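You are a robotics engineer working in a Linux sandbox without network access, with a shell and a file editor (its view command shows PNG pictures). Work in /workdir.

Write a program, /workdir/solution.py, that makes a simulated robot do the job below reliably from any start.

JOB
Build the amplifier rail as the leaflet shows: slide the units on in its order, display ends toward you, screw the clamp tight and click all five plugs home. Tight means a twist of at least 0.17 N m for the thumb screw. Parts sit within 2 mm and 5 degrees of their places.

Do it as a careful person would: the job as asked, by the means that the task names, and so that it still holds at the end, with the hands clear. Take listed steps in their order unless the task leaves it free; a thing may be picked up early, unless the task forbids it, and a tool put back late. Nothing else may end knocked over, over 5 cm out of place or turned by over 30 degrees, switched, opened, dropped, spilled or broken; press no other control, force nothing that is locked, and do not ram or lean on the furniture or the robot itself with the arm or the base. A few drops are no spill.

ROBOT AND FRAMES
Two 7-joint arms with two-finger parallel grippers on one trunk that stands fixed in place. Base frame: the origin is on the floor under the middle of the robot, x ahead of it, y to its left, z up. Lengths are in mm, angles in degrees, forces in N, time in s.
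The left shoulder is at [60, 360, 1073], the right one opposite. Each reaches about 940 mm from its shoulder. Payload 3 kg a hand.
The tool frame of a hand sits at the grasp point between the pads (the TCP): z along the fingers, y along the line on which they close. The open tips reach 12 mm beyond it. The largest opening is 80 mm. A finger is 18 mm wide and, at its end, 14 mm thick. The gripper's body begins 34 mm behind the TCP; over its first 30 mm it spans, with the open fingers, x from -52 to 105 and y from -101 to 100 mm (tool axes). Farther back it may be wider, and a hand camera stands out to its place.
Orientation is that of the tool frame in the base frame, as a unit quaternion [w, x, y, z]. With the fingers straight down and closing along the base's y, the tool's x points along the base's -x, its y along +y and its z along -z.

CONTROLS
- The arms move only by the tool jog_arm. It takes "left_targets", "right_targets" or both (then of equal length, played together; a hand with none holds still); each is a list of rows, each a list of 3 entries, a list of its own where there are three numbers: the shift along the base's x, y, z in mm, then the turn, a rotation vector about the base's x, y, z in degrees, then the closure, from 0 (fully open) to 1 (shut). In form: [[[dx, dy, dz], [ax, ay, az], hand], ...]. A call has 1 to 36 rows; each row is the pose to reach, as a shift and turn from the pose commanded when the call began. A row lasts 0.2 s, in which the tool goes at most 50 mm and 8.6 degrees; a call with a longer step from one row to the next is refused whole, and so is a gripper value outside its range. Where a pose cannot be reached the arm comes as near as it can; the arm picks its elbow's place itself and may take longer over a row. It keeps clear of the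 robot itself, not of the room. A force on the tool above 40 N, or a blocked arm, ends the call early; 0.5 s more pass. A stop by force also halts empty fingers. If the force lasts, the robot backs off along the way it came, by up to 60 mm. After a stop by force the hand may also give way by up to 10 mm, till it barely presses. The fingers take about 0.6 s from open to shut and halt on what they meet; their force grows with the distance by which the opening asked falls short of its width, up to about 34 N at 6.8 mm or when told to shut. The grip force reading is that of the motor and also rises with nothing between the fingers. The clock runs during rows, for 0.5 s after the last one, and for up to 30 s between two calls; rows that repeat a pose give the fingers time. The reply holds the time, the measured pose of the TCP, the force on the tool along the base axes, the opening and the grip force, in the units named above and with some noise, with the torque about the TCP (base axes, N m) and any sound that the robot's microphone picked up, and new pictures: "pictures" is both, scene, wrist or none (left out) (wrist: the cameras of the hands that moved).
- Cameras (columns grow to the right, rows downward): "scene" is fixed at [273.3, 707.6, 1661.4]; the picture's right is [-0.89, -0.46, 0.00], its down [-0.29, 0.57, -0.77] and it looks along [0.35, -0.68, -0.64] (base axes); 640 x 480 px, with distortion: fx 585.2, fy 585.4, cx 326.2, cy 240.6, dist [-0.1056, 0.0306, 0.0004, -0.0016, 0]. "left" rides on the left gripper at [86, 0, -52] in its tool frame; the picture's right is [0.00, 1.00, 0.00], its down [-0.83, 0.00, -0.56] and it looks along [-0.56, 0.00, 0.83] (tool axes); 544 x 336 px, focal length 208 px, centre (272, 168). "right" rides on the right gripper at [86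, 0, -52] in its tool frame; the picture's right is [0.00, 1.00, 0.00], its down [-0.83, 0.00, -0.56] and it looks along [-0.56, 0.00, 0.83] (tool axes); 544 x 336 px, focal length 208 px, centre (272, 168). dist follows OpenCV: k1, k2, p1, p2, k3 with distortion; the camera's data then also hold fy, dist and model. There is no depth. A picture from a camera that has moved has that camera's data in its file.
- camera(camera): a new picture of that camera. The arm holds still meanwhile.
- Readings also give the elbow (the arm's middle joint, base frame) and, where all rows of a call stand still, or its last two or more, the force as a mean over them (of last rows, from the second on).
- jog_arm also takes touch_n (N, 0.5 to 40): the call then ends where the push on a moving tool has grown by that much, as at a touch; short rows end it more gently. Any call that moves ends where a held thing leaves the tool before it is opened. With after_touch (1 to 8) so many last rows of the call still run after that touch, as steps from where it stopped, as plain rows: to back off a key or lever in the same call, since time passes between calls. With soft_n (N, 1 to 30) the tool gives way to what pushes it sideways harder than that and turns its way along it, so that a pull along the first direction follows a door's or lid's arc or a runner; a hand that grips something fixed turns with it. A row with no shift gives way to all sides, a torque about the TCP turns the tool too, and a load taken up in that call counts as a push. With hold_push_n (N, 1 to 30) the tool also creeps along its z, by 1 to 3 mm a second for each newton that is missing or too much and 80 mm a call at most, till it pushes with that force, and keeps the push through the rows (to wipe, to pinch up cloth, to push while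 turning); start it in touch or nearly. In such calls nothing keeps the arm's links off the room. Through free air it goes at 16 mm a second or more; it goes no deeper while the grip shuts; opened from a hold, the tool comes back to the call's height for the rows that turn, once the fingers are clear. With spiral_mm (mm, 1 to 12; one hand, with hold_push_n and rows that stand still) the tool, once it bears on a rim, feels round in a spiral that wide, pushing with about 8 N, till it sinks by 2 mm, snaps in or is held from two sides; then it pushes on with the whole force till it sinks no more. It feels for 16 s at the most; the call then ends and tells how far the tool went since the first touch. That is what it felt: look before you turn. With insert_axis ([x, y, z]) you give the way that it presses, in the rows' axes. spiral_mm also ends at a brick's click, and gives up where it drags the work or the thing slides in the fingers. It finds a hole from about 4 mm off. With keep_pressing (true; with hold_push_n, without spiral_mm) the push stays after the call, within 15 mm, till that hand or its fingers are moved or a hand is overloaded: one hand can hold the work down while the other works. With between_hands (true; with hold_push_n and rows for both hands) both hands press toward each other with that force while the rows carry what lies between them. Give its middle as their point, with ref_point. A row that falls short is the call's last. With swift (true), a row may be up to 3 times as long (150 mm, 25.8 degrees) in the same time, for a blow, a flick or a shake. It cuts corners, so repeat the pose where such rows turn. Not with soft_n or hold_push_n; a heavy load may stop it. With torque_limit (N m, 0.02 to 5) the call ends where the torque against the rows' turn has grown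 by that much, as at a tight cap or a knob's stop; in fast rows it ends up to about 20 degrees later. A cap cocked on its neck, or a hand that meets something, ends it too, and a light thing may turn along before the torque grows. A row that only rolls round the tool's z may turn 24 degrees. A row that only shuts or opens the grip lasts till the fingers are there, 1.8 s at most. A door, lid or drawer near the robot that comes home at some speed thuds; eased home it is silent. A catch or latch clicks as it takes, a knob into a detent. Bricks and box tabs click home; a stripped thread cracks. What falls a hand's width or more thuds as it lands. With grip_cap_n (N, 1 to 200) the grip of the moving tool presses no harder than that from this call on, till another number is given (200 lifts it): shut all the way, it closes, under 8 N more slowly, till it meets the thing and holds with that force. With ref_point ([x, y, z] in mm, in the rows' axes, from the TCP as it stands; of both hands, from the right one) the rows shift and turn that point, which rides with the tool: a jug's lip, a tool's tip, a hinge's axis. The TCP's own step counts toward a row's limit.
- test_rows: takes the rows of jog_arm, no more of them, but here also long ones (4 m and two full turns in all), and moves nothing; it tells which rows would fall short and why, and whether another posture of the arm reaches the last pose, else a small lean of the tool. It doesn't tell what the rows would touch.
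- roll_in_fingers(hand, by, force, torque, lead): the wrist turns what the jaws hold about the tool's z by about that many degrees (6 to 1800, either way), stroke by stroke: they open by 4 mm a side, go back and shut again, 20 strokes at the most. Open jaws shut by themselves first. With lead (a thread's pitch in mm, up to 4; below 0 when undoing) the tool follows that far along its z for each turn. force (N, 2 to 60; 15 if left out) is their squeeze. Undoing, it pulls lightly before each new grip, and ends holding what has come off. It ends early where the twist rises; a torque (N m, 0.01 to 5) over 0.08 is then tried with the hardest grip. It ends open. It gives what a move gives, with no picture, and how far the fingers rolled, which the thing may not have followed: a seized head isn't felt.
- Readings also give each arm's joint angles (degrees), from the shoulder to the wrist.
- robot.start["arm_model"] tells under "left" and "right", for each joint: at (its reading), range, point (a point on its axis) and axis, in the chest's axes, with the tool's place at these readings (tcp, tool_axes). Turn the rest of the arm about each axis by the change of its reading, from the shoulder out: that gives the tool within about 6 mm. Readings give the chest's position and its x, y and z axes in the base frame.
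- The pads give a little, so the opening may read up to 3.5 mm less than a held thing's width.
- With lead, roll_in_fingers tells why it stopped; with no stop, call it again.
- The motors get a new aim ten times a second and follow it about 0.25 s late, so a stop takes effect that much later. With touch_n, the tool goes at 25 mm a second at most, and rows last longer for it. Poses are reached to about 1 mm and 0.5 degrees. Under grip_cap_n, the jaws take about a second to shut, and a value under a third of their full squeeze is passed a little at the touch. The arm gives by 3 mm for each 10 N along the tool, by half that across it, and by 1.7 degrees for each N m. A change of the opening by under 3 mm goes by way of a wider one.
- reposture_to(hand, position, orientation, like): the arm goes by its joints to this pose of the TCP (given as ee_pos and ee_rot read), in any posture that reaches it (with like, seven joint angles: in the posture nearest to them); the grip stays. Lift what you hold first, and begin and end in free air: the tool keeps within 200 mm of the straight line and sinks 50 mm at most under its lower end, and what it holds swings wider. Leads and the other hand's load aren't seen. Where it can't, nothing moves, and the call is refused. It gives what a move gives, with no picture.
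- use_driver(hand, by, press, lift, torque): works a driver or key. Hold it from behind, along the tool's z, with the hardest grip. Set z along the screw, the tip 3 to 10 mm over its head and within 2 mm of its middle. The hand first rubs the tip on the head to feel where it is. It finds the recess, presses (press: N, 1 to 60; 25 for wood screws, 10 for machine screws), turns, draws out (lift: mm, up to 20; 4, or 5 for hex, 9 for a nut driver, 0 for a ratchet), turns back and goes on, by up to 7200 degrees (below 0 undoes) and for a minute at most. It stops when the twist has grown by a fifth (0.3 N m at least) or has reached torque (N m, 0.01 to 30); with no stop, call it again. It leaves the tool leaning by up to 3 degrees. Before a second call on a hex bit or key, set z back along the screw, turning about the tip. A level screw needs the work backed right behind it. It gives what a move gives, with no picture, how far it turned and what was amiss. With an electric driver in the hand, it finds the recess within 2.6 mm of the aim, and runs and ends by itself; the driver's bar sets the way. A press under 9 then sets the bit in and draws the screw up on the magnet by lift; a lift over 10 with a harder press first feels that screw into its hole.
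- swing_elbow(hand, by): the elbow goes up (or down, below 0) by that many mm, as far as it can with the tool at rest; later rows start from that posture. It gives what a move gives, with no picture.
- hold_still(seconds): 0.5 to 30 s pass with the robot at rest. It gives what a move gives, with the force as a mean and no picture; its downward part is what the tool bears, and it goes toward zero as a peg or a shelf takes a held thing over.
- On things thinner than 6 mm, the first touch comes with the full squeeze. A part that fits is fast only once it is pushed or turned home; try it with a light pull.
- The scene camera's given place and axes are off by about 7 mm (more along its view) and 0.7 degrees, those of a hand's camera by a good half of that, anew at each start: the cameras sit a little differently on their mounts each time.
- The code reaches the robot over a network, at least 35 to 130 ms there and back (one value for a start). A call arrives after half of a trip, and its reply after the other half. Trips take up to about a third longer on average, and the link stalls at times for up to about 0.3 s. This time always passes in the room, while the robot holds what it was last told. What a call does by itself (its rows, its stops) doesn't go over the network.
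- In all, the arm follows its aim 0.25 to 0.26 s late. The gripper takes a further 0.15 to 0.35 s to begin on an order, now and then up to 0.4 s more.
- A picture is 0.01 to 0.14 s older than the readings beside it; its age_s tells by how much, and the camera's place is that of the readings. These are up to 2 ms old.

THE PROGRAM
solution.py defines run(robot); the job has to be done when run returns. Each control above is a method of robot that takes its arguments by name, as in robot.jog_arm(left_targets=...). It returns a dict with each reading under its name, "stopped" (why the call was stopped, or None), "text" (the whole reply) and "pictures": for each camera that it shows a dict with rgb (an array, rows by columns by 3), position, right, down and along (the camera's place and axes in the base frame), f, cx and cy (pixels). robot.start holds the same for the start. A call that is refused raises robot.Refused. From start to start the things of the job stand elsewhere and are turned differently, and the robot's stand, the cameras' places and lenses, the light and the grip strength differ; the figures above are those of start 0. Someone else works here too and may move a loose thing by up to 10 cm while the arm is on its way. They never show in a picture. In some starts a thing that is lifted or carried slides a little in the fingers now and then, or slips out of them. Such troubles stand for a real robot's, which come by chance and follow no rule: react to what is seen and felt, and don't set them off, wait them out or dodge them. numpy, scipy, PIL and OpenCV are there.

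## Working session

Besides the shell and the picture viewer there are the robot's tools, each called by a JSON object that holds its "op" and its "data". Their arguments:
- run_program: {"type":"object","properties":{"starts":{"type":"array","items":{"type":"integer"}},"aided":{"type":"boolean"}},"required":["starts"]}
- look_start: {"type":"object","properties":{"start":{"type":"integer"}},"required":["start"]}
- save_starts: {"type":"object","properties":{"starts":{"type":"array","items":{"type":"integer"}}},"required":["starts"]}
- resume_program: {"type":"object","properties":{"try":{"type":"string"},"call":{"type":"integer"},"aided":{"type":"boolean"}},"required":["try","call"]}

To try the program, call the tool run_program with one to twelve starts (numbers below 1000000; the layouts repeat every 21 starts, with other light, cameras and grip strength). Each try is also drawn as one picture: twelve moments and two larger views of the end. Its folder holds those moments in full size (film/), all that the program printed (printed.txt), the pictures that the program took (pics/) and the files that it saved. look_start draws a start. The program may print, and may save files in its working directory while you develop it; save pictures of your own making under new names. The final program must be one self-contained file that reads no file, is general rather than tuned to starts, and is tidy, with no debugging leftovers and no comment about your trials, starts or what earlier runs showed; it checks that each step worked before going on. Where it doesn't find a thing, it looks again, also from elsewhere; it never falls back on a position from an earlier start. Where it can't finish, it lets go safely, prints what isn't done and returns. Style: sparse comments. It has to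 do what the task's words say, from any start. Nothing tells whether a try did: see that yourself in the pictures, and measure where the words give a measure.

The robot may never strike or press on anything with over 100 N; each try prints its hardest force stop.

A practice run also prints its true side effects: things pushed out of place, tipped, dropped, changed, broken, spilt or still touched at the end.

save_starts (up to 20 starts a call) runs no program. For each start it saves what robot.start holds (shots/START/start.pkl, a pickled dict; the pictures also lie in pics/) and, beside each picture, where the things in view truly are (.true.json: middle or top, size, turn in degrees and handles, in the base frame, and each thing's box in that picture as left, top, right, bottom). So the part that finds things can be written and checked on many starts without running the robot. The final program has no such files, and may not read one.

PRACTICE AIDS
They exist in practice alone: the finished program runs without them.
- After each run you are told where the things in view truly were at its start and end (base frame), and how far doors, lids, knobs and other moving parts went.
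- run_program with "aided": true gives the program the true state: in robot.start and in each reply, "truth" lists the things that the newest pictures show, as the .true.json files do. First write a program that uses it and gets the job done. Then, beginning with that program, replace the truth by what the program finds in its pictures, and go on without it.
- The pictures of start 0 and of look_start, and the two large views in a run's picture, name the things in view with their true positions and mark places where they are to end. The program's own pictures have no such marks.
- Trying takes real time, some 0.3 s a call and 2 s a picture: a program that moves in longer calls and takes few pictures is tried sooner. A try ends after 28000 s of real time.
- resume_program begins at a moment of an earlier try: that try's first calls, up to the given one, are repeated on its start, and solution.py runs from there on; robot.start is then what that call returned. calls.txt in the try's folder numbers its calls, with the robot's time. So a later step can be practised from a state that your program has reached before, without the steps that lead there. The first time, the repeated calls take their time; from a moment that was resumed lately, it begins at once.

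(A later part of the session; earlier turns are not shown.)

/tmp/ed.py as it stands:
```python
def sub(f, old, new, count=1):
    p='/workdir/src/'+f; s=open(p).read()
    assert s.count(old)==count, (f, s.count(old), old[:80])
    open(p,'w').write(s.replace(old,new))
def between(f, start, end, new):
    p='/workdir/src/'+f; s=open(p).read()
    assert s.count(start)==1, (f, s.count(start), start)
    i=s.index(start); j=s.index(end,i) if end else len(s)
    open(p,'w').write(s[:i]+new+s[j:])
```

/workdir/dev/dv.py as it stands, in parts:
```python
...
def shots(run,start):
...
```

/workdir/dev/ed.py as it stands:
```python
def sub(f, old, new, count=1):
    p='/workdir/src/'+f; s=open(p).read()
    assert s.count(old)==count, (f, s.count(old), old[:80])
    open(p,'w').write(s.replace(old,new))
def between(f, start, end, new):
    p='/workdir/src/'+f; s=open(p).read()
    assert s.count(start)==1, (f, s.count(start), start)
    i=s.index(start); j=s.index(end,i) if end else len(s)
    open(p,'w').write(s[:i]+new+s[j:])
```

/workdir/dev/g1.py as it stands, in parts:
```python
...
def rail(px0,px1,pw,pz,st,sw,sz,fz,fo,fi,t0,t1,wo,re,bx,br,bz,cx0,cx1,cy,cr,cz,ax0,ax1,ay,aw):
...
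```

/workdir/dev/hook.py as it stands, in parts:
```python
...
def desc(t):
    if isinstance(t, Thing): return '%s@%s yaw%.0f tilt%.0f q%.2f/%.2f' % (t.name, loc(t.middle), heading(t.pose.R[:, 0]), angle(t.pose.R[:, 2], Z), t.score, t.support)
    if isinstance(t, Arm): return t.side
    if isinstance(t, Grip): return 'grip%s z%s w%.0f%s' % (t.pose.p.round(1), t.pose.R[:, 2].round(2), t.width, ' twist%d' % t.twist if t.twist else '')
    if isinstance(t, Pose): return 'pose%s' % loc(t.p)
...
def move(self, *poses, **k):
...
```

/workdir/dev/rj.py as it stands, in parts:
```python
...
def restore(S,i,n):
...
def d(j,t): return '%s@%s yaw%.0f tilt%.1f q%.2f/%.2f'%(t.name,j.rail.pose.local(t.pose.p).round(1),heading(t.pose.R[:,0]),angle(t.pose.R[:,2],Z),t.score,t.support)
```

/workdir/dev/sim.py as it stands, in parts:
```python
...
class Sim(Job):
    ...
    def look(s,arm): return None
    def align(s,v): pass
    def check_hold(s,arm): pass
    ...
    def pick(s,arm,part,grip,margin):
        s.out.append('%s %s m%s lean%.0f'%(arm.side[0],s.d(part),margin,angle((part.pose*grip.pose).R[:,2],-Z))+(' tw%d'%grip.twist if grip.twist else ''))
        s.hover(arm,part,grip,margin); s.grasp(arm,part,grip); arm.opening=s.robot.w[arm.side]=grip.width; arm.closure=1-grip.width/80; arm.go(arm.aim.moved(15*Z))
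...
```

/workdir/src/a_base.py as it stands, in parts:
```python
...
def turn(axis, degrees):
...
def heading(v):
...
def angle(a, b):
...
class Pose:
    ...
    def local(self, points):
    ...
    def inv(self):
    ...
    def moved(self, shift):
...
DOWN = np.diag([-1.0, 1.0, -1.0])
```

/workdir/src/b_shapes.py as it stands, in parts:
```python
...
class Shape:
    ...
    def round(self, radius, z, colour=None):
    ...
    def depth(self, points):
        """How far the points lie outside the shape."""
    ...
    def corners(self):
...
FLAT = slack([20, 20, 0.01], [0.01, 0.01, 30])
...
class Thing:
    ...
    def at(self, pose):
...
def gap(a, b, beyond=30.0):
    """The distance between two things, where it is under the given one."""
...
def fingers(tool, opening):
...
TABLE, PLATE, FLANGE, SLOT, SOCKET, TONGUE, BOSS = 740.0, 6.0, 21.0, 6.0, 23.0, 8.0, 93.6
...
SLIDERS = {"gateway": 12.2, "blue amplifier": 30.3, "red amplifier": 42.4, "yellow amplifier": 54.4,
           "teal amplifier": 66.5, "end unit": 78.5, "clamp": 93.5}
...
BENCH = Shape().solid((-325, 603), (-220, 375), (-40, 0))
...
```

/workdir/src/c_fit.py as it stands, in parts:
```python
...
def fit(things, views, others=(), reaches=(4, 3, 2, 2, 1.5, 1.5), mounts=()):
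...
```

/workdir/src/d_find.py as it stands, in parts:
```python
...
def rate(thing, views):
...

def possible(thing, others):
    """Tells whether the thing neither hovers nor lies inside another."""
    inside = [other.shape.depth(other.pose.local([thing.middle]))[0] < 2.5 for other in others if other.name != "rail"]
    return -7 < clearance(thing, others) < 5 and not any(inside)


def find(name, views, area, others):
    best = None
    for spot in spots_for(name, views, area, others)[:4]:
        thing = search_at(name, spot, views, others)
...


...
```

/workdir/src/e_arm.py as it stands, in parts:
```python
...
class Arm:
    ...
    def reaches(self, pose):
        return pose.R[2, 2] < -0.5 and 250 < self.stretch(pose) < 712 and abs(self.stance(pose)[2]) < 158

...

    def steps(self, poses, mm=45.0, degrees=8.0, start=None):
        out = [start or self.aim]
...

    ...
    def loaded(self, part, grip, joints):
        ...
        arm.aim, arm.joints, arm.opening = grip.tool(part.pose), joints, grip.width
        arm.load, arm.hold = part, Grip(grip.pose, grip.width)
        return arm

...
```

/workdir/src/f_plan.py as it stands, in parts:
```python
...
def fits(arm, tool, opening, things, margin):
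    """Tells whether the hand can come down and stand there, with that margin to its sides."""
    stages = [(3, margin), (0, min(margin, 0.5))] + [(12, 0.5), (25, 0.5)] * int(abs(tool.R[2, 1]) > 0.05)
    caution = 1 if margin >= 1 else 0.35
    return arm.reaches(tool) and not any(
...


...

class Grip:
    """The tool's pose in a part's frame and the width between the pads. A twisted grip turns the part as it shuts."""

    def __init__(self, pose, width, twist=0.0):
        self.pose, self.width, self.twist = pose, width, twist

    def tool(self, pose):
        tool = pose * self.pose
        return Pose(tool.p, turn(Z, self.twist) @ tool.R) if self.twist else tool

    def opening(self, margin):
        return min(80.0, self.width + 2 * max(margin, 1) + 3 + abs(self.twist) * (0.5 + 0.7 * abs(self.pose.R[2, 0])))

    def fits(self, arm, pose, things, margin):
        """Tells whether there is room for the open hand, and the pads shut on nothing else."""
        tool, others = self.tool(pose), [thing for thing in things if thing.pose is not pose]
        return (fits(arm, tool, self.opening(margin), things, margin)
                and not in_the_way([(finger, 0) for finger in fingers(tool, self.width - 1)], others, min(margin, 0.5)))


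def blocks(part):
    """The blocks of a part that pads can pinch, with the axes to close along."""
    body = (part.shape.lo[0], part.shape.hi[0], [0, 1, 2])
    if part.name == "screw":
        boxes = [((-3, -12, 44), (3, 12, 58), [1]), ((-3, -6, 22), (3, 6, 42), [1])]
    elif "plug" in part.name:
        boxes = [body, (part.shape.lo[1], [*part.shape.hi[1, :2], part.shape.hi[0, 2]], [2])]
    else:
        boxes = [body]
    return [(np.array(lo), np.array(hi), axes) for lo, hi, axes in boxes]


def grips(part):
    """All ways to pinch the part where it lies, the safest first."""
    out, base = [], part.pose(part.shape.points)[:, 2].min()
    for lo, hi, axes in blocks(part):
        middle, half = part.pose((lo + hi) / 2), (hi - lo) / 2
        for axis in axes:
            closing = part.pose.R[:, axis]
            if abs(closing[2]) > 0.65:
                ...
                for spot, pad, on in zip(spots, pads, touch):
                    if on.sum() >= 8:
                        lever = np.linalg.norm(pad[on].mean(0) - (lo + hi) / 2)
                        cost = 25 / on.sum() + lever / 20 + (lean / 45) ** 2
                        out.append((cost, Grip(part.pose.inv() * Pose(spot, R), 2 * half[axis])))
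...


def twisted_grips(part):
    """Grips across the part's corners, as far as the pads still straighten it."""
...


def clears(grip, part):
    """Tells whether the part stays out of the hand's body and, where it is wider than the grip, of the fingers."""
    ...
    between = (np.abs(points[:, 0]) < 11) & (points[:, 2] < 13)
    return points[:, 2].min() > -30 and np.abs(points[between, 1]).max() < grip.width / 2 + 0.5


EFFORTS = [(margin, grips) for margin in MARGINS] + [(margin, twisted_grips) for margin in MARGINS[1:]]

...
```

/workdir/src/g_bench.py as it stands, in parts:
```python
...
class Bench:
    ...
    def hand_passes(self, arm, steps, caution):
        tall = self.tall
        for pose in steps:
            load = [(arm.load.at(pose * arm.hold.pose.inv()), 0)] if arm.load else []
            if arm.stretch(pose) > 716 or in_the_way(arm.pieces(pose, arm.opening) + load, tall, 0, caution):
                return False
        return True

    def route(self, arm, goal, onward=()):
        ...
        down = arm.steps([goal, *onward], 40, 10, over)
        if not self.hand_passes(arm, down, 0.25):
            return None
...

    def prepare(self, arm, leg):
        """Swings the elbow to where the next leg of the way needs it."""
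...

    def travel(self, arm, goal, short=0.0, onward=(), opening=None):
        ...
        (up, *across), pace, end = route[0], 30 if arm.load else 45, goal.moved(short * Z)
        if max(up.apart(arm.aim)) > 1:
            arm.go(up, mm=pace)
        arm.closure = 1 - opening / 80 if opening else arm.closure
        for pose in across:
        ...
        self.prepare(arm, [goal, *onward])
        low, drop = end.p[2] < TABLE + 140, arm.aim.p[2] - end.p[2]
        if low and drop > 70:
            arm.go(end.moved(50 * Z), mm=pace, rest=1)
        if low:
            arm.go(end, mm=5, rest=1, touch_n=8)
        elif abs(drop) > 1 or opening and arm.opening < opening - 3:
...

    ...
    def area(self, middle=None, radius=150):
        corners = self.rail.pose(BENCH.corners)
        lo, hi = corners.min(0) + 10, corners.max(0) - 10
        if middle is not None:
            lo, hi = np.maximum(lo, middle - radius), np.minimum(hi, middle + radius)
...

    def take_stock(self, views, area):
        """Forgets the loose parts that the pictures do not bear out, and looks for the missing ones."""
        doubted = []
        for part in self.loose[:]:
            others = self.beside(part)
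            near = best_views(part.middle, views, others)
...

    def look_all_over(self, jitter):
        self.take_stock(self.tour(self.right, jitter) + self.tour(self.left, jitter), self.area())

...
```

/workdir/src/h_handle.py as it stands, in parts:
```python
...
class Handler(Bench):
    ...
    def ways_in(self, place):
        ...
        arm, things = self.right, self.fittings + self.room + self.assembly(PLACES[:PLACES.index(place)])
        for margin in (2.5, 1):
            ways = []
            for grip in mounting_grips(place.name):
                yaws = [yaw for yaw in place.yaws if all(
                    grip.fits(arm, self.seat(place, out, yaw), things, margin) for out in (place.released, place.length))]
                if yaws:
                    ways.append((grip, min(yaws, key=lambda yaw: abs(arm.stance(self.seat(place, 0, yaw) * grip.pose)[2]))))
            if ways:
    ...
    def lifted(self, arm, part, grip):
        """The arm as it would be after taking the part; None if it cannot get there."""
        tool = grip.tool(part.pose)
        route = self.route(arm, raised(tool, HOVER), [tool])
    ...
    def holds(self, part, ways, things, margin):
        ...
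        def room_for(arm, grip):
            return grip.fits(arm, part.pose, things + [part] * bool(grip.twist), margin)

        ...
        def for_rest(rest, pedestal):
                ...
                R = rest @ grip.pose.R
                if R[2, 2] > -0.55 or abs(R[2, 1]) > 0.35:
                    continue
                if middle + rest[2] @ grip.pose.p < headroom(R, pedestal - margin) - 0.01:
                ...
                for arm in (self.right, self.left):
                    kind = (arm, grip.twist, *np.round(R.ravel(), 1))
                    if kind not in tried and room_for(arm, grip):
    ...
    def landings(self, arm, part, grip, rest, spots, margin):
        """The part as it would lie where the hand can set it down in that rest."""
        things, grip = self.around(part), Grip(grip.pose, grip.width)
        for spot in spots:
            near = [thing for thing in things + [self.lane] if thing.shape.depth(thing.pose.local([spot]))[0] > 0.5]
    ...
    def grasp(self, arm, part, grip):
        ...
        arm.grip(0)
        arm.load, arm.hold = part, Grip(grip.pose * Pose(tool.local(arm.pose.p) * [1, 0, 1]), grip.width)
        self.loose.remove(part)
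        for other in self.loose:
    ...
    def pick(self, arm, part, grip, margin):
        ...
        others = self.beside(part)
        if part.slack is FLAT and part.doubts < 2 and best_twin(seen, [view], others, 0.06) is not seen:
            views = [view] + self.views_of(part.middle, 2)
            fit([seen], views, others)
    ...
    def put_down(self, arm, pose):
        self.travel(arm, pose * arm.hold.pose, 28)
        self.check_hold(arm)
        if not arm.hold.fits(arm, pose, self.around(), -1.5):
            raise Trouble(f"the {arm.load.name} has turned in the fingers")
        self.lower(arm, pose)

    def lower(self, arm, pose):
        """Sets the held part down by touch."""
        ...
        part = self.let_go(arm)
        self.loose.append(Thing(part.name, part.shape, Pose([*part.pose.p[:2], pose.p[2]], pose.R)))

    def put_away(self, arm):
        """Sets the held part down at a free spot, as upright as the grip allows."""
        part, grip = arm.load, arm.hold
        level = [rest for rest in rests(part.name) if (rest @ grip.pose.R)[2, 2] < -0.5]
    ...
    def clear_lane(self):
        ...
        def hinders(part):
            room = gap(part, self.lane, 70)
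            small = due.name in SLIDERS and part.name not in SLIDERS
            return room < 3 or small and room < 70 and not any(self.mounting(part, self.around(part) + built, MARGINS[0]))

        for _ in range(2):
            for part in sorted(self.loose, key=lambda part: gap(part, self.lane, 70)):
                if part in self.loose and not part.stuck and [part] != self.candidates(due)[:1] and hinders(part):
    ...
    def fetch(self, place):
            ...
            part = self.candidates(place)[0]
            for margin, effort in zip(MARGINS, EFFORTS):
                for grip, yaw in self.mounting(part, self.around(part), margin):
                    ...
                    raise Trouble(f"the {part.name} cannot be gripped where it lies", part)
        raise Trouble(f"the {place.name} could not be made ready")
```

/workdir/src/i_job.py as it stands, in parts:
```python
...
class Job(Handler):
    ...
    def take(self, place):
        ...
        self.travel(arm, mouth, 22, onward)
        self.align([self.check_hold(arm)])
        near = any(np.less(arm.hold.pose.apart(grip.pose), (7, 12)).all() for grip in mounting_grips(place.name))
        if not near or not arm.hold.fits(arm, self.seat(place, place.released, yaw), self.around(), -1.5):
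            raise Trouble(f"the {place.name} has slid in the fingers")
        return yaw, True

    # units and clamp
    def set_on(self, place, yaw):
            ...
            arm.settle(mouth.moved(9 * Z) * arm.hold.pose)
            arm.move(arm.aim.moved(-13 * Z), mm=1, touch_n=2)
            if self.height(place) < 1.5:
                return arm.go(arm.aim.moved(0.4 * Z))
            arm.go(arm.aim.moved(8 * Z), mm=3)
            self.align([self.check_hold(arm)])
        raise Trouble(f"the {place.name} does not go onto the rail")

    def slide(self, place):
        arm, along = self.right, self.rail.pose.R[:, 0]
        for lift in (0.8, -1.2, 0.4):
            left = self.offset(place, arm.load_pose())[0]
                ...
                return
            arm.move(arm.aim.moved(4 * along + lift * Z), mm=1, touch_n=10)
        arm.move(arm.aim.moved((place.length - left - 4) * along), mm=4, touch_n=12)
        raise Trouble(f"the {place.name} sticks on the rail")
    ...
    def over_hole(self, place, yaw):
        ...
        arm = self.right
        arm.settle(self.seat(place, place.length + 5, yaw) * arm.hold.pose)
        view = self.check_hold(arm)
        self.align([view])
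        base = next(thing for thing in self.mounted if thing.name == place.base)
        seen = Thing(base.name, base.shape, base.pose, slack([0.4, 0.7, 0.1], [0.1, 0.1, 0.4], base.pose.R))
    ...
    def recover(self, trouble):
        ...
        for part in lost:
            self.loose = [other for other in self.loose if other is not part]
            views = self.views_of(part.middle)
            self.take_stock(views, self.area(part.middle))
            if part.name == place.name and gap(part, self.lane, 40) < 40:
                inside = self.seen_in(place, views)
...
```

```bash
cd /workdir/dev && cp -r ../src /tmp/src_ctx8a && cat > /tmp/e3.py <<'E'
from ed import *
import re
# ---- grips
between('f_plan.py','class Grip:','def blocks(part):','''class Grip:
    """The tool's pose in a part's frame and the width between the pads. A rough grip may turn the part as it shuts."""

    def __init__(self, pose, width, rough=False):
        self.pose, self.width, self.rough = pose, width, rough

    def opening(self, margin):
        return min(80.0, self.width + 2 * max(margin, 1 + self.rough) + 3)

    def fits(self, arm, pose, things, margin):
        """Tells whether there is room for the open hand, and the pads shut on nothing else."""
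        tool = pose * self.pose
        return (fits(arm, tool, self.opening(margin), things, margin)
                and not in_the_way([(finger, 0) for finger in fingers(tool, self.width - 1)], things, min(margin, 0.5)))


''')
between('f_plan.py','def blocks(part):','def grips(part):','''def blocks(part):
    """The blocks of a part that pads can pinch, with the axes to close along."""
    lo, hi = part.shape.lo[0], part.shape.hi[0]
    if part.name == "screw":
        boxes = [((-3, -12, 44), (3, 12, 58), [1]), ((-3, -6, 22), (3, 6, 42), [1])]
    elif "plug" in part.name:
        boxes = [(lo, hi, [0, 1, 2]), (part.shape.lo[1], [*part.shape.hi[1, :2], hi[2]], [2])]
    else:
        boxes = [(lo, hi, [0, 1]), ((lo[0], -6, SLOT), (hi[0], 6, hi[2]), [2]),
                 (lo, (hi[0], -17.5, hi[2]), [2]), ((lo[0], 17.5, 0), hi, [2])]
    return [(np.array(lo), np.array(hi), axes) for lo, hi, axes in boxes]


''')
sub('f_plan.py','''                    if on.sum() >= 8:
                        lever = np.linalg.norm(pad[on].mean(0) - (lo + hi) / 2)
''','''                    if on.sum() >= 12:
                        lever = np.linalg.norm(pad[on].mean(0) - centre)
''')
sub('f_plan.py','''        middle, half = part.pose((lo + hi) / 2), (hi - lo) / 2
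''','''        middle, half = part.pose((lo + hi) / 2), (hi - lo) / 2
        centre = part.shape.middle if part.name in SLIDERS else (lo + hi) / 2
''')
between('f_plan.py','def twisted_grips(part):','def clears(grip, part):','''def rough_grips(part):
    """Grips on the part's middle from any side, whichever way it is turned."""
    out, points = [], part.pose(part.shape.points) - part.middle
    low, high = points[:, 2].min(), points[:, 2].max()
    for aside, rise, lean in itertools.product((0, 3, -3), (0, 7), (0, 22, -22, 40, -40, 50, -50)):
        for yaw in range(0, 360, 10):
            R = turn(Z, yaw) @ turn(Y, lean) @ DOWN
            height = max(low + headroom(R), high - 20) + rise
            pad = PAD @ R.T
            pad = pad[pad[:, 2] + height < high]
            if len(pad) >= 14:
                tool = Pose(height * Z - pad.mean(0) * [1, 1, 0] + aside * pad_axes(R)[:, 0], R)
                x, y, z = tool.local(points).T
                width = 2 * np.abs(y[(np.abs(x) < 12) & (z < 14)]).max(initial=0)
                out += [Grip(part.pose.inv() * tool.moved(part.middle), width, True)] * int(5 < width < 73)
    return [grip for grip in out if clears(grip, part)]


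''')
sub('f_plan.py','EFFORTS = [(margin, grips) for margin in MARGINS] + [(margin, twisted_grips) for margin in MARGINS[1:]]',
 'EFFORTS = [(3, grips), (1.5, grips), (1.5, rough_grips), (0.5, grips), (0.5, rough_grips)]')
sub('f_plan.py','np.abs(points[between, 1]).max() <','np.abs(points[between, 1]).max(initial=0) <')
for f in ('e_arm.py','h_handle.py'):
    p='/workdir/src/'+f; s=open(p).read(); s=s.replace('grip.tool(part.pose)','part.pose * grip.pose'); open(p,'w').write(s)
sub('e_arm.py','arm.load, arm.hold = part, Grip(grip.pose, grip.width)','arm.load, arm.hold = part, grip')
sub('e_arm.py','''    def steps(self, poses''','''    def bulk(self, pose):
        """The pieces of the hand as it is, with its load."""
        return self.pieces(pose, self.opening) + ([(self.load.at(pose * self.hold.pose.inv()), 0)] if self.load else [])

    def steps(self, poses''')
# ---- planner
sub('h_handle.py','return grip.fits(arm, part.pose, things + [part] * bool(grip.twist), margin)','return grip.fits(arm, part.pose, things, margin)')
sub('h_handle.py','''                if R[2, 2] > -0.55 or abs(R[2, 1]) > 0.35:
''','''                if R[2, 2] > -0.55 or abs(R[2, 1]) > 0.35 or grip.rough and rest[2] @ part.pose.R[2] < 0.7:
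''')
sub('h_handle.py','kind = (arm, grip.twist, *np.round(R.ravel(), 1))','kind = (arm, *np.round(R.ravel(), 1))')
sub('h_handle.py','''        things, grip = self.around(part), Grip(grip.pose, grip.width)
''','''        things = self.around(part)
''')
between('h_handle.py','        for margin in (2.5, 1):\n            ways = []','                if yaws:','''        for margin in (2.5, 1):
            ways = []
            for grip in mounting_grips(place.name):
                ends = {yaw: [self.seat(place, out, yaw) for out in (place.released, place.length)] for yaw in place.yaws}
                yaws = [yaw for yaw in ends if all(
                    grip.fits(arm, pose, things, margin) and arm.stretch(pose * grip.pose) < 702 for pose in ends[yaw])]
''')
sub('h_handle.py','''        arm.load, arm.hold = part, Grip(grip.pose * Pose(tool.local(arm.pose.p) * [1, 0, 1]), grip.width)
''','''        width = np.clip(arm.opening + 1, 9, grip.width + 2) if grip.rough else grip.width
        arm.load, arm.hold = part, Grip(grip.pose * Pose(tool.local(arm.pose.p) * [1, 0, 1]), width, grip.rough)
''')
sub('h_handle.py','''        if part.slack is FLAT and part.doubts < 2 and best_twin(seen, [view], others, 0.06) is not seen:
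''','''        if part.slack is FLAT and part.doubts < 2 and not grip.rough and best_twin(seen, [view], others, 0.06) is not seen:
''')
sub('h_handle.py','''        self.travel(arm, pose * arm.hold.pose, 28)
        self.check_hold(arm)
        if not arm.hold.fits(arm, pose, self.around(), -1.5):
            raise Trouble(f"the {arm.load.name} has turned in the fingers")
        self.lower(arm, pose)
''','''        self.travel(arm, pose * arm.hold.pose, 28)
        if not arm.hold.rough:
            self.check_hold(arm)
        if not arm.hold.fits(arm, pose, self.around(), -1.5):
            raise Trouble(f"the {arm.load.name} has turned in the fingers")
        self.lower(arm, pose)
''')
sub('h_handle.py','''        self.loose.append(Thing(part.name, part.shape, Pose([*part.pose.p[:2], pose.p[2]], pose.R)))
''','''        self.loose.append(Thing(part.name, part.shape, Pose([*part.pose.p[:2], pose.p[2]], pose.R)))
        if arm.hold.rough:
            self.locate(self.loose[-1])
            self.look_for(part.name)
''')
between('h_handle.py','            for margin, effort in zip(MARGINS, EFFORTS):','        raise Trouble(f"the {place.name} could not be made ready")','''            for margin, ways in EFFORTS:
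                for grip, yaw in self.mounting(part, self.around(part), margin):
                    self.pick(self.right, part, grip, margin)
                    return yaw
                if self.shift(part, [(margin, ways)]):
                    break
            else:
                if not self.free(part) and self.candidates(place)[0].stuck:
                    raise Trouble(f"the {part.name} cannot be gripped where it lies", part)
''')
# ---- bench
sub('g_bench.py','''        tall = self.tall
        for pose in steps:
            load = [(arm.load.at(pose * arm.hold.pose.inv()), 0)] if arm.load else []
            if arm.stretch(pose) > 716 or in_the_way(arm.pieces(pose, arm.opening) + load, tall, 0, caution):
                return False
        return True
''','''        tall = self.tall
        return not any(arm.stretch(pose) > 716 or in_the_way(arm.bulk(pose), tall, 0, caution) for pose in steps)
''')
sub('g_bench.py','''    def prepare(self, arm, leg):''','''    def low_way(self, arm, way, end, onward):
        """The way let down to a little over the things, so that the load has not far to fall; None if the arm minds."""
        steps, things, heights = arm.steps(way, 25, 8, way[0]), self.around(), []
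        for pose in steps:
            falls = itertools.takewhile(lambda mm: not in_the_way(arm.bulk(pose.moved(-mm * Z)), things, 26), range(7, 99, 7))
            heights.append(pose.p[2] - max(falls, default=0))
        heights[0], heights[-1] = max(heights[0], arm.aim.p[2]), max(heights[-1], end.p[2])
        apart = np.abs(np.arange(len(steps)) - np.arange(len(steps))[:, None])
        heights = (heights - 10 * np.maximum(apart - 1, 0)).max(1)
        low = [Pose([*pose.p[:2], height], pose.R) for pose, height in zip(steps, heights)]
        passage = self.hand_passes(arm, low, 0.25) and self.swing_for(arm, arm.joints, arm.steps(low + onward, 40, 10))
        return low if passage and passage[0] == 0 else None

    def prepare(self, arm, leg):''')
sub('g_bench.py','''        if max(up.apart(arm.aim)) > 1:
            arm.go(up, mm=pace)
''','''        low = arm.load and self.low_way(arm, route[0], end, [goal, *onward])
        if low:
            arm.go(*low, mm=pace, rest=1)
            across = []
        elif max(up.apart(arm.aim)) > 1:
            arm.go(up, mm=pace)
''')
sub('g_bench.py','''        low, drop = end.p[2] < TABLE + 140, arm.aim.p[2] - end.p[2]
        if low and drop > 70:
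            arm.go(end.moved(50 * Z), mm=pace, rest=1)
        if low:
''','''        among, drop = end.p[2] < TABLE + 140, arm.aim.p[2] - end.p[2]
        if among and drop > 70:
            arm.go(end.moved(50 * Z), mm=pace, rest=1)
        if among:
''')
sub('g_bench.py','''        corners = self.rail.pose(BENCH.corners)
        lo, hi = corners.min(0) + 10, corners.max(0) - 10
''','''        corners = self.rail.pose(grid([BENCH.lo[0, 0], BENCH.hi[0, 0]], [BENCH.lo[0, 1], 230], [0]))
        lo, hi = corners.min(0) + 10, corners.max(0) - 10
''')
sub('g_bench.py','''        doubted = []
        for part in self.loose[:]:
''','''        self.follow_board(views)
        doubted = []
        for part in self.loose[:]:
''')
sub('g_bench.py','''    def take_stock(self, views, area):''','''    def follow_board(self, views):
        board = self.fittings[-1]
        near, seen = best_views(board.middle, views, []), board.at(board.pose)
        if len(near) > 1:
            fit([seen], near, self.beside(board), (3, 2, 1.5))
            if rate(seen, near) < CERTAIN:
                seen = max(seen, search_at("board", board.middle, near, self.fittings[:-1]) or seen, key=lambda s: s.quality)
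            if seen.quality > CLEAR:
                board.pose = seen.pose

    def take_stock(self, views, area):''')
sub('g_bench.py','''    def look_all_over(self, jitter):''','''    def locate(self, part):
        """Looks anew for a part around where it was last known; gives the pictures."""
        self.loose = [other for other in self.loose if other is not part]
        views = self.views_of(part.middle)
        self.take_stock(views, self.area(part.middle))
        return views

    def look_all_over(self, jitter):''')
sub('i_job.py','''            self.loose = [other for other in self.loose if other is not part]
            views = self.views_of(part.middle)
            self.take_stock(views, self.area(part.middle))
''','''            views = self.locate(part)
''')
between('d_find.py','def possible(thing, others):','def find(name','''def possible(thing, others):
    """Tells whether the thing neither hovers nor lies inside others."""
    points = thing.pose(thing.shape.probes)
    sunk = np.any([other.shape.depth(other.pose.local(points)) < -1 for other in others], 0).mean()
    inside = [other.shape.depth(other.pose.local([thing.middle]))[0] < 2.5 for other in others if other.name != "rail"]
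    return -7 < clearance(thing, others) < 5 and sunk < 0.25 and not any(inside)


''')
# ---- job
sub('i_job.py','''        self.align([self.check_hold(arm)])
        near = any(np.less(arm.hold.pose.apart(grip.pose), (7, 12)).all() for grip in mounting_grips(place.name))
        if not near or not arm.hold.fits(arm, self.seat(place, place.released, yaw), self.around(), -1.5):
            raise Trouble(f"the {place.name} has slid in the fingers")
        return yaw, True
''','''        self.check_ready(place, yaw)
        return yaw, True

    def check_ready(self, place, yaw):
        """Looks at the held part and the rail, and whether the part can go in as it is held; gives the picture."""
        arm = self.right
        view = self.check_hold(arm)
        self.align([view])
        near = any(np.less(arm.hold.pose.apart(grip.pose), (7, 12)).all() for grip in mounting_grips(place.name))
        if not near or not arm.hold.fits(arm, self.seat(place, place.released, yaw), self.around(), -1.5):
            raise Trouble(f"the {place.name} has slid in the fingers")
        return view
''')
sub('i_job.py','''            arm.move(arm.aim.moved(-13 * Z), mm=1, touch_n=2)
            if self.height(place) < 1.5:
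                return arm.go(arm.aim.moved(0.4 * Z))
            arm.go(arm.aim.moved(8 * Z), mm=3)
            self.align([self.check_hold(arm)])
''','''            arm.move(arm.aim.moved(-13 * Z), mm=1, touch_n=3.5)
            if self.height(place) < 1.5:
                return arm.go(arm.aim.moved(0.3 * Z))
            arm.go(arm.aim.moved(8 * Z), mm=3)
            self.check_ready(place, yaw)
''')
sub('i_job.py','for lift in (0.8, -1.2, 0.4):','for lift in (0, 0.7, -0.5, 0.3):')
sub('i_job.py','''            arm.move(arm.aim.moved(4 * along + lift * Z), mm=1, touch_n=10)
''','''            arm.move(arm.aim.moved(5 * along), mm=1, touch_n=10)
            arm.move(arm.aim.moved(-5 * Z), mm=0.7, touch_n=4)
            arm.go(arm.aim.moved(lift * Z))
''')
sub('i_job.py','place.length - left - 4','place.length - left - 5')
sub('i_job.py','''        arm.settle(self.seat(place, place.length + 5, yaw) * arm.hold.pose)
        view = self.check_hold(arm)
        self.align([view])
''','''        arm.settle(self.seat(place, place.length + (5 if place.name == "screw" else 13), yaw) * arm.hold.pose)
        view = self.check_ready(place, yaw)
''')
E
PYTHONPATH=. python /tmp/e3.py && sed -i "s/' twist%d' % t.twist if t.twist else ''/' rough' * t.rough/" hook.py && sed -i "s/grip.tool(part.pose)/part.pose*grip.pose/; s/(' tw%d'%grip.twist if grip.twist else '')/' ROUGH'*grip.rough/; s/    def align(s,v): pass/    def align(s,v): pass\n    def locate(s,p): pass/" sim.py && sed -i "s/'%.0f tilt/'%.0f tilt/; s/heading(t.pose.R\[:, 0\]), angle/heading(t.pose.R[:, 0 if abs(t.pose.R[2, 0]) < .9 else 2]), angle/" hook.py && cd .. && ./build.sh dev/hook.py && grep -n "twist\|\.tool(" src/*.py; cat dev/short.py; cat dev/t21.py | head -30
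```

```text
2073 solution.py
src/d_find.py:176:        twist = (steps[1] * free[1] * 100 / shape.size.max()).reshape(-1, 3)
src/d_find.py:177:        turns = turn(twist, 1).reshape(len(pick), tries, 3, 3) @ turns[pick, None]
import sys
for l in sys.stdin:
    p=l.strip().split(' | '); print(p[0],len(p)-1,'shifts',' | '.join(x for x in p[1:] if ' m3 ' not in x))
from sim import *
def why(j,part,margin=0.5):
    print(j.d(part),'leaflet',j.rail.pose.local(j.fittings[1].pose.p).round(),'gap',gap(part,j.fittings[1],200))
    for ways in (grips,twisted_grips):
      G=ways(part)
      for arm in (j.left,j.right):
        c=Counter()
        for g in G:
            tool=g.tool(part.pose); th=j.around(part)+[part]*bool(g.twist)
            if not arm.reaches(tool): c['reach']+=1; continue
            b=in_the_way(arm.pieces(tool,g.opening(margin)),th,.5)
            if b: c[b.name]+=1
            elif not g.fits(arm,part.pose,th,margin): c['fits']+=1
            else: c['ok lean%d'%angle(tool.R[:,2],-Z)]+=1
        print(' ',ways.__name__,arm.side,len(G),dict(c))
if __name__=='__main__':
  for seed in (0,1,2):
    j=Sim(16,seed); j.survey(0); part=min(j.loose,key=lambda p:np.linalg.norm(j.rail.pose.local(p.middle)[:2]-[-118,89])); why(j,part)
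```

```bash
cd /workdir/dev; export OMP_NUM_THREADS=1 OPENBLAS_NUM_THREADS=1; cat > t28.py <<'E'
from rj import *
import time,sys
def why(j,part,margin=0.5,kinds=None):
    for ways in kinds or (grips,rough_grips):
      t0=time.time(); G=ways(part); t1=time.time()-t0
      for arm in (j.left,j.right):
        c=Counter(); t0=time.time()
        for g in G:
            tool=part.pose*g.pose; th=j.around(part)
            if not arm.reaches(tool): c['reach']+=1; continue
            b=in_the_way(arm.pieces(tool,g.opening(margin)),th,.5,.35)
            if b: c[b.name]+=1
            elif not g.fits(arm,part.pose,th,margin): c['fits']+=1
            else: c['ok lean%d'%round(angle(tool.R[:,2],-Z))]+=1
        print(' ',ways.__name__,arm.side,len(G),dict(c),'%.1f %.1f'%(t1,time.time()-t0))
def plans(j,part):
    for margin,ways in EFFORTS:
        t0=time.time(); p=j.plan_shift(part,margin,ways(part))
        print(margin,ways.__name__,p and (p[0].side,p[1].pose.p.round(1),round(angle((part.pose*p[1].pose).R[:,2],-Z)),round(p[1].width),j.rail.pose.local(p[2].p).round()),'%.0fs'%(time.time()-t0))
if __name__=='__main__':
  for st,i,xy in ((53,65,(-94,-24)),(58,72,(-118,140)),(58,71,(-118,140))):
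    S=shots(29,st); j=restore(S,i,st); j.right.home=j.rail.pose*Pose([350,-90,190],pointing(90))
    part=min(j.loose,key=lambda p:np.linalg.norm(j.rail.pose.local(p.middle)[:2]-xy)); print(st,d(j,part))
    if np.linalg.norm(j.rail.pose.local(part.middle)[:2]-xy)<20: why(j,part); plans(j,part)
E
python t28.py
```

```text
53 white plug@[-94.4 -24.   -0. ] yaw-143 tilt0.0 q0.00/0.00
  grips left 1222 {'board': 501, 'reach': 490, 'rail': 231} 0.2 1.4
  grips right 1222 {'board': 622, 'rail': 391, 'reach': 209} 0.2 1.6
  rough_grips left 1188 {'rail': 169, 'board': 498, 'reach': 521} 0.4 1.0
  rough_grips right 1188 {'rail': 288, 'board': 497, 'reach': 403} 0.4 1.2
3 grips None 2s
1.5 grips None 2s
1.5 rough_grips None 2s
0.5 grips None 2s
0.5 rough_grips None 2s
58 green plug@[-262.3  -75.6   -0. ] yaw42 tilt0.0 q0.00/0.00
58 white plug@[-127.4  147.4    5. ] yaw-24 tilt90.0 q0.00/0.00
  grips left 152 {'reach': 152} 0.1 0.0
  grips right 152 {'reach': 152} 0.1 0.0
  rough_grips left 540 {'reach': 504, 'leaflet': 28, 'board': 8} 0.2 0.1
  rough_grips right 540 {'reach': 540} 0.2 0.0
3 grips None 0s
1.5 grips None 0s
1.5 rough_grips None 0s
0.5 grips None 0s
0.5 rough_grips None 0s
```

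```bash
cd /workdir/dev; export OMP_NUM_THREADS=1 OPENBLAS_NUM_THREADS=1; cat > t29.py <<'E'
from t28 import *
for st,i,xy in ((53,65,(-94,-24)),(58,71,(-118,140))):
    S=shots(29,st); j=restore(S,i,st); j.right.home=j.rail.pose*Pose([350,-90,190],pointing(90))
    part=min(j.loose,key=lambda p:np.linalg.norm(j.rail.pose.local(p.middle)[:2]-xy)); print(st,d(j,part),[(t.name,round(gap(part,t,200),1)) for t in j.fittings],d(j,j.fittings[1]),d(j,j.fittings[2]))
    print('in board',j.fittings[2].pose.local(part.middle).round(1),'in leaflet',j.fittings[1].pose.local(part.middle).round(1))
    rows=[]
    for g in rough_grips(part):
        tool=part.pose*g.pose
        for arm in (j.left,j.right):
            if arm.stretch(tool)>725 or abs(arm.stance(tool)[2])>158: continue
            P=arm.pieces(tool,g.opening(.5)); G=[(gap(p,t,r+10)-r,t.name,k) for t in j.things if t is not part for k,(p,r) in enumerate(P)]
            rows.append((min(G),arm.side,round(arm.stretch(tool)),round(angle(tool.R[:,2],-Z)),round(heading(tool.R[:,1])),round(g.width),(tool.p-part.middle).round(1)))
    for r in sorted(rows,key=lambda r:-r[0][0])[:7]: print('  ','%.1f %s %d'%r[0],*r[1:])
E
python t29.py
```

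```text
53 white plug@[-94.4 -24.   -0. ] yaw-143 tilt0.0 q0.00/0.00 [('rail', np.float64(57.3)), ('leaflet', np.float64(165.3)), ('board', np.float64(1.8))] leaflet@[178.1 138.4   0. ] yaw-90 tilt30.0 q0.00/0.00 board@[-132.    38.8   -0. ] yaw-85 tilt0.0 q0.00/0.00
in board [ 32.  -65.8  12. ] in leaflet [-271.4 -148.3  -71.7]
   0.4 board 3 left 676 0 -90 20 [-3.  -0.   8.3]
   0.4 board 3 right 633 0 -90 20 [-3.  -0.   8.3]
   0.4 board 1 left 676 0 90 20 [-3.  -0.   8.3]
   0.4 board 1 right 633 0 90 20 [-3.  -0.   8.3]
   0.2 board 1 left 676 0 -80 21 [-3.  -0.5  8.3]
   0.2 board 1 right 633 0 -80 21 [-3.  -0.5  8.3]
   0.2 board 3 left 676 0 100 21 [-3.  -0.5  8.3]
58 white plug@[-127.4  147.4    5. ] yaw-24 tilt90.0 q0.00/0.00 [('rail', np.float64(117.1)), ('leaflet', np.float64(-1.9)), ('board', np.float64(43.8))] leaflet@[ 79.7 139.2  -0. ] yaw-93 tilt30.0 q0.00/0.00 board@[-148.3   26.1   -0. ] yaw-90 tilt0.0 q0.00/0.00
in board [ 29.4 113.5   5. ] in leaflet [-198.   -10.2   -0.1]
   -3.2 leaflet 5 left 723 22 -120 27 [-4.   2.3 10.8]
   -4.1 board 5 left 724 22 80 30 [-4.5  0.8 10.8]
   -4.1 board 5 left 723 22 60 27 [-4.   2.3 10.8]
   -4.1 board 5 left 722 22 70 29 [-4.3  1.6 10.8]
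   -5.2 leaflet 5 left 722 22 -110 29 [-4.3  1.6 10.8]
   -5.4 leaflet 5 left 724 22 -100 30 [-4.5  0.8 10.8]
   -7.5 board 4 left 705 40 -130 24 [ 0.8 -0.7 11.3]
```

```bash
cd /workdir/dev; export OMP_NUM_THREADS=1 OPENBLAS_NUM_THREADS=1; cat > /tmp/e4.py <<'E'
from ed import *
between('f_plan.py','def rough_grips(part):','def clears(grip, part):','''def rough_grips(part):
    """Grips on the part's middle from any side, whichever way it is turned."""
    out, points = [], part.pose(part.shape.points) - part.middle
    low, high = points[:, 2].min(), points[:, 2].max()
    turns, back = turn(np.arange(0, 360, 5)[:, None] * Z, 1), part.pose.inv()
    for aside, rise, lean in itertools.product((0, 2.5, -2.5, 5, -5), (0, 8), LEANS[:-2]):
        R = turn(Y, lean) @ DOWN
        height, pad = max(low + headroom(R), high - 20) + rise, PAD @ R.T
        pad = pad[pad[:, 2] + height < high]
        for yaw in turns if len(pad) >= 14 and (lean == 0 or abs(aside) < 4) else ():
            tool = Pose(yaw @ [aside - pad[:, 0].mean(), 0, height], yaw @ R)
            x, y, z = tool.local(points).T
            width = 2 * np.abs(y[(np.abs(x) < 12) & (z < 14)]).max(initial=0)
            if 5 < width < 73 and z.min() > -30:
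                out.append(Grip(back * tool.moved(part.middle), width, True))
    return out


''')
sub('h_handle.py','''            room = gap(part, self.lane, 70)
            small = due.name in SLIDERS and part.name not in SLIDERS
            return room < 3 or small and room < 70 and not any''','''            room = gap(part, self.lane, 110)
            small = due.name in SLIDERS and part.name not in SLIDERS
            return room < 3 or small and room < 110 and not any''')
sub('h_handle.py','key=lambda part: gap(part, self.lane, 70)):','key=lambda part: gap(part, self.lane, 110)):')
E
PYTHONPATH=. python /tmp/e4.py; python t28.py; python t29.py
```

```text
53 white plug@[-94.4 -24.   -0. ] yaw-143 tilt0.0 q0.00/0.00
  grips left 1222 {'board': 501, 'reach': 490, 'rail': 231} 0.1 1.1
  grips right 1222 {'board': 622, 'rail': 391, 'reach': 209} 0.1 1.4
  rough_grips left 5688 {'rail': 755, 'board': 2427, 'reach': 2482, 'gateway': 7, 'ok lean0': 8, 'ok lean15': 2, 'ok lean22': 2, 'ok lean30': 2, 'ok lean35': 2, 'ok lean40': 1} 0.3 5.0
  rough_grips right 5688 {'rail': 1313, 'board': 2551, 'reach': 1800, 'gateway': 7, 'ok lean0': 8, 'ok lean15': 2, 'ok lean22': 2, 'ok lean30': 2, 'ok lean35': 2, 'ok lean40': 1} 0.3 6.1
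3 grips None 2s
1.5 grips None 2s
1.5 rough_grips ('right', array([ 2.1, -1.3, 21.3]), 0, 21, array([ -30., -135.,   -0.])) 4s
0.5 grips None 2s
0.5 rough_grips ('right', array([ 2.1, -1.3, 21.3]), 0, 21, array([ -30., -135.,   -0.])) 3s
58 green plug@[-262.3  -75.6   -0. ] yaw42 tilt0.0 q0.00/0.00
58 white plug@[-127.4  147.4    5. ] yaw-24 tilt90.0 q0.00/0.00
  grips left 152 {'reach': 152} 0.1 0.0
  grips right 152 {'reach': 152} 0.1 0.0
  rough_grips left 2520 {'reach': 2349, 'leaflet': 140, 'board': 28, 'fits': 3} 0.2 0.3
  rough_grips right 2520 {'reach': 2520} 0.2 0.1
3 grips None 0s
1.5 grips None 0s
1.5 rough_grips None 1s
0.5 grips None 0s
0.5 rough_grips None 1s
53 white plug@[-94.4 -24.   -0. ] yaw-143 tilt0.0 q0.00/0.00 [('rail', np.float64(57.3)), ('leaflet', np.float64(165.3)), ('board', np.float64(1.8))] leaflet@[178.1 138.4   0. ] yaw-90 tilt30.0 q0.00/0.00 board@[-132.    38.8   -0. ] yaw-85 tilt0.0 q0.00/0.00
in board [ 32.  -65.8  12. ] in leaflet [-271.4 -148.3  -71.7]
   3.3 gateway 4 left 674 0 -85 21 [-5.  -0.4  9.3]
   3.3 gateway 4 right 631 0 -85 21 [-5.  -0.4  9.3]
   3.3 gateway 4 left 674 0 95 21 [-5.  -0.4  9.3]
   3.3 gateway 4 right 631 0 95 21 [-5.  -0.4  9.3]
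   2.4 board 3 left 674 0 -90 20 [-5.  -0.   9.3]
   2.4 board 3 right 631 0 -90 20 [-5.  -0.   9.3]
   2.4 board 1 left 674 0 90 20 [-5.  -0.   9.3]
58 white plug@[-127.4  147.4    5. ] yaw-24 tilt90.0 q0.00/0.00 [('rail', np.float64(117.1)), ('leaflet', np.float64(-1.9)), ('board', np.float64(43.8))] leaflet@[ 79.7 139.2  -0. ] yaw-93 tilt30.0 q0.00/0.00 board@[-148.3   26.1   -0. ] yaw-90 tilt0.0 q0.00/0.00
in board [ 29.4 113.5   5. ] in leaflet [-198.   -10.2   -0.1]
   1.5 board 4 left 714 30 -105 30 [ 0.9 -0.3 11.2]
   1.5 board 4 left 715 30 -100 30 [ 1.  -0.2 11.2]
   1.5 board 4 left 714 30 -95 30 [-1.5  0.1 11.2]
   1.5 board 4 left 711 30 -105 30 [-1.5  0.4 11.2]
   1.5 board 4 left 712 30 -100 30 [-1.5  0.3 11.2]
   1.5 board 4 left 713 30 -90 30 [-4.  -0.  11.2]
   1.5 board 4 left 708 30 -110 29 [-3.8  1.4 11.2]
```

```bash
cd /workdir/dev; export OMP_NUM_THREADS=1 OPENBLAS_NUM_THREADS=1; cat > /tmp/e5.py <<'E'
from ed import *
sub('f_plan.py','caution = 1 if margin >= 1 else 0.35','caution = np.clip(0.7 * margin, 0, 1)')
sub('f_plan.py','(0.5, grips), (0.5, rough_grips)]','(0.5, grips), (0.5, rough_grips), (0, rough_grips)]')
sub('f_plan.py','[(12, 0.5), (25, 0.5)]','[(12, min(margin, 0.5)), (25, min(margin, 0.5))]')
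sub('g_bench.py','if not self.hand_passes(arm, down, 0.25):','if not self.hand_passes(arm, down, 0):')
sub('g_bench.py','self.hand_passes(arm, low, 0.25)','self.hand_passes(arm, low, 0)')
sub('e_arm.py','self.stretch(pose) < 712','self.stretch(pose) < 714')
E
PYTHONPATH=. python /tmp/e5.py; cat > t30.py <<'E'
from t28 import *
S=shots(29,58); xy=(-118,140); seen=[]
for i in range(16,len(S)):
    j=restore(S,i,58); j.right.home=j.rail.pose*Pose([350,-90,190],pointing(90))
    part=min(j.loose,key=lambda p:np.linalg.norm(j.rail.pose.local(p.middle)[:2]-xy))
    if np.linalg.norm(j.rail.pose.local(part.middle)[:2]-xy)<30 and len(j.mounted)==11 and not any(max(part.pose.apart(p))<.8 for p in seen):
        seen.append(part.pose); print(i,j.rail.pose.local(part.middle).round(1),round(heading(part.pose.R[:,2])))
        for margin,ways in EFFORTS:
            p=j.plan_shift(part,margin,ways(part))
            if p: print('   ',margin,ways.__name__,(p[0].side,round(angle((part.pose*p[1].pose).R[:,2],-Z)),round(heading((part.pose*p[1].pose).R[:,1])),round(p[1].width),j.rail.pose.local(p[2].p).round())); break
E
python t30.py
```

```text
84 [-119.9  138.     9. ] -133
    1.5 rough_grips ('left', 30, -100, 26, array([-126., -130.,    9.]))
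110 [-124.7  147.5    4.9] -110
```

```bash
cd /workdir/dev; export OMP_NUM_THREADS=1 OPENBLAS_NUM_THREADS=1; cat > t30.py <<'E'
from t28 import *
S=shots(29,58); xy=(-118,140)
for i,dx,dy in ((71,0,0),(71,1.5,1.5),(71,-1.5,1.5),(71,0,-1.5),(71,0,3),(110,0,0)):
    j=restore(S,i,58); j.right.home=j.rail.pose*Pose([350,-90,190],pointing(90))
    part=min(j.loose,key=lambda p:np.linalg.norm(j.rail.pose.local(p.middle)[:2]-xy)); part.pose=part.pose.moved(j.rail.pose.R@[dx,dy,0])
    print(i,j.rail.pose.local(part.middle).round(1),round(heading(part.pose.R[:,2])))
    for margin,ways in EFFORTS:
            p=j.plan_shift(part,margin,ways(part))
            if p: print('   ',margin,ways.__name__,(p[0].side,round(angle((part.pose*p[1].pose).R[:,2],-Z)),round(heading((part.pose*p[1].pose).R[:,1])),round(p[1].width),j.rail.pose.local(p[2].p).round())); break
    else: why(j,part,0,[rough_grips])
E
python t30.py
```

```text
71 [-118.4  139.5    5. ] -132
  rough_grips left 2520 {'reach': 2323, 'leaflet': 164, 'board': 29, 'fits': 4} 0.2 0.3
  rough_grips right 2520 {'reach': 2520} 0.2 0.1
71 [-116.9  141.     5. ] -132
  rough_grips left 2520 {'reach': 2349, 'leaflet': 156, 'board': 13, 'fits': 2} 0.2 0.3
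  rough_grips right 2520 {'reach': 2520} 0.2 0.1
71 [-119.9  141.     5. ] -132
  rough_grips left 2520 {'reach': 2344, 'leaflet': 135, 'board': 36, 'fits': 5} 0.2 0.4
  rough_grips right 2520 {'reach': 2520} 0.2 0.1
71 [-118.4  138.     5. ] -132
  rough_grips left 2520 {'reach': 2316, 'leaflet': 152, 'board': 45, 'fits': 7} 0.3 0.6
  rough_grips right 2520 {'reach': 2520} 0.3 0.2
71 [-118.4  142.5    5. ] -132
  rough_grips left 2520 {'reach': 2359, 'leaflet': 144, 'board': 15, 'fits': 2} 0.2 0.3
  rough_grips right 2520 {'reach': 2520} 0.2 0.1
110 [-124.7  147.5    4.9] -110
  rough_grips left 3960 {'reach': 3803, 'leaflet': 138, 'board': 19} 0.4 0.5
  rough_grips right 3960 {'reach': 3960} 0.4 0.3
```

```bash
cd /workdir/dev; export OMP_NUM_THREADS=1 OPENBLAS_NUM_THREADS=1; cat > t31.py <<'E'
from t28 import *
S=shots(29,58); xy=(-118,140)
j=restore(S,71,58); j.right.home=j.rail.pose*Pose([350,-90,190],pointing(90))
part=min(j.loose,key=lambda p:np.linalg.norm(j.rail.pose.local(p.middle)[:2]-xy)); arm=j.left; rows=[]
for g in rough_grips(part):
    tool=part.pose*g.pose
    if arm.stretch(tool)>722: continue
    G=[(round(gap(p,t,r+10)-r,1),t.name,k,mm) for mm in (0,3) for t in j.fittings[1:] for k,(p,r) in enumerate(arm.pieces(raised(tool,mm),g.opening(0)))]
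    rows.append((sorted(G)[:3],round(arm.stretch(tool)),round(arm.stretch(raised(tool,45))),round(arm.stance(tool)[2]),round(angle(tool.R[:,2],-Z)),round(heading(tool.R[:,1])),round(g.width),g.fits(arm,part.pose,j.around(part),0)))
for r in sorted(rows,key=lambda r:-r[0][0][0])[:12]: print([(float(a),b,c,e) for a,b,c,e in r[0]],*r[1:])
E
python t31.py
```

```text
[(1.5, 'board', 4, 0), (3.2, 'leaflet', 2, 0), (3.2, 'leaflet', 2, 3)] 711 701 -128 30 -105 30 False
[(1.5, 'board', 4, 0), (4.4, 'leaflet', 0, 0), (4.5, 'board', 4, 3)] 712 702 -123 30 -100 30 False
[(1.5, 'board', 4, 0), (2.9, 'leaflet', 0, 0), (4.4, 'leaflet', 0, 3)] 714 704 -118 30 -95 30 False
[(1.5, 'board', 4, 0), (2.2, 'leaflet', 2, 0), (2.7, 'leaflet', 2, 3)] 708 698 -133 30 -110 29 False
[(1.5, 'board', 4, 0), (3.9, 'leaflet', 2, 0), (4.5, 'board', 4, 3)] 709 699 -128 30 -105 30 False
[(1.5, 'board', 4, 0), (4.5, 'board', 4, 3), (5.5, 'leaflet', 2, 0)] 710 700 -123 30 -100 30 False
[(1.5, 'board', 4, 0), (4.5, 'board', 4, 3), (5.1, 'leaflet', 0, 0)] 711 702 -118 30 -95 30 False
[(1.5, 'board', 4, 0), (3.1, 'leaflet', 0, 0), (4.5, 'board', 4, 3)] 713 704 -113 30 -90 30 False
[(1.5, 'board', 4, 0), (2.6, 'leaflet', 2, 0), (2.6, 'leaflet', 2, 3)] 714 704 -128 30 -105 30 False
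[(1.5, 'board', 4, 0), (2.2, 'leaflet', 0, 0), (3.7, 'leaflet', 0, 3)] 715 705 -123 30 -100 30 False
[(1.4, 'leaflet', 2, 0), (1.4, 'leaflet', 2, 3), (1.5, 'board', 4, 0)] 711 701 -133 30 -110 29 False
[(1.0, 'leaflet', 0, 0), (1.5, 'board', 4, 0), (2.5, 'leaflet', 0, 3)] 716 706 -113 30 -90 30 False
```

```bash
cd /workdir/dev; export OMP_NUM_THREADS=1 OPENBLAS_NUM_THREADS=1; cat >> t31.py <<'E'
print()
for g in rough_grips(part):
    tool=part.pose*g.pose
    if round(arm.stretch(tool))==710 and round(heading(tool.R[:,1]))==-100 and round(angle(tool.R[:,2],-Z))==30:
        print(arm.reaches(tool),sorted([(round(gap(p,t,r+10)-r,1),t.name,k,mm) for mm in (0,3) for t in j.around(part) for k,(p,r) in enumerate(arm.pieces(raised(tool,mm),g.opening(0)))])[:4])
        print(fits(arm,tool,g.opening(0),j.around(part),0),in_the_way([(finger, 0) for finger in fingers(tool, g.width - 1)], j.around(part), 0).name)
E
python t31.py | tail -4
```

```text
[(1.0, 'leaflet', 0, 0), (1.5, 'board', 4, 0), (2.5, 'leaflet', 0, 3)] 716 706 -113 30 -90 30 False

True [(np.float64(1.3), 'bench', 0, 0), (np.float64(1.3), 'bench', 2, 0), (np.float64(1.5), 'board', 4, 0), (np.float64(4.3), 'bench', 0, 3)]
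True leaflet
```

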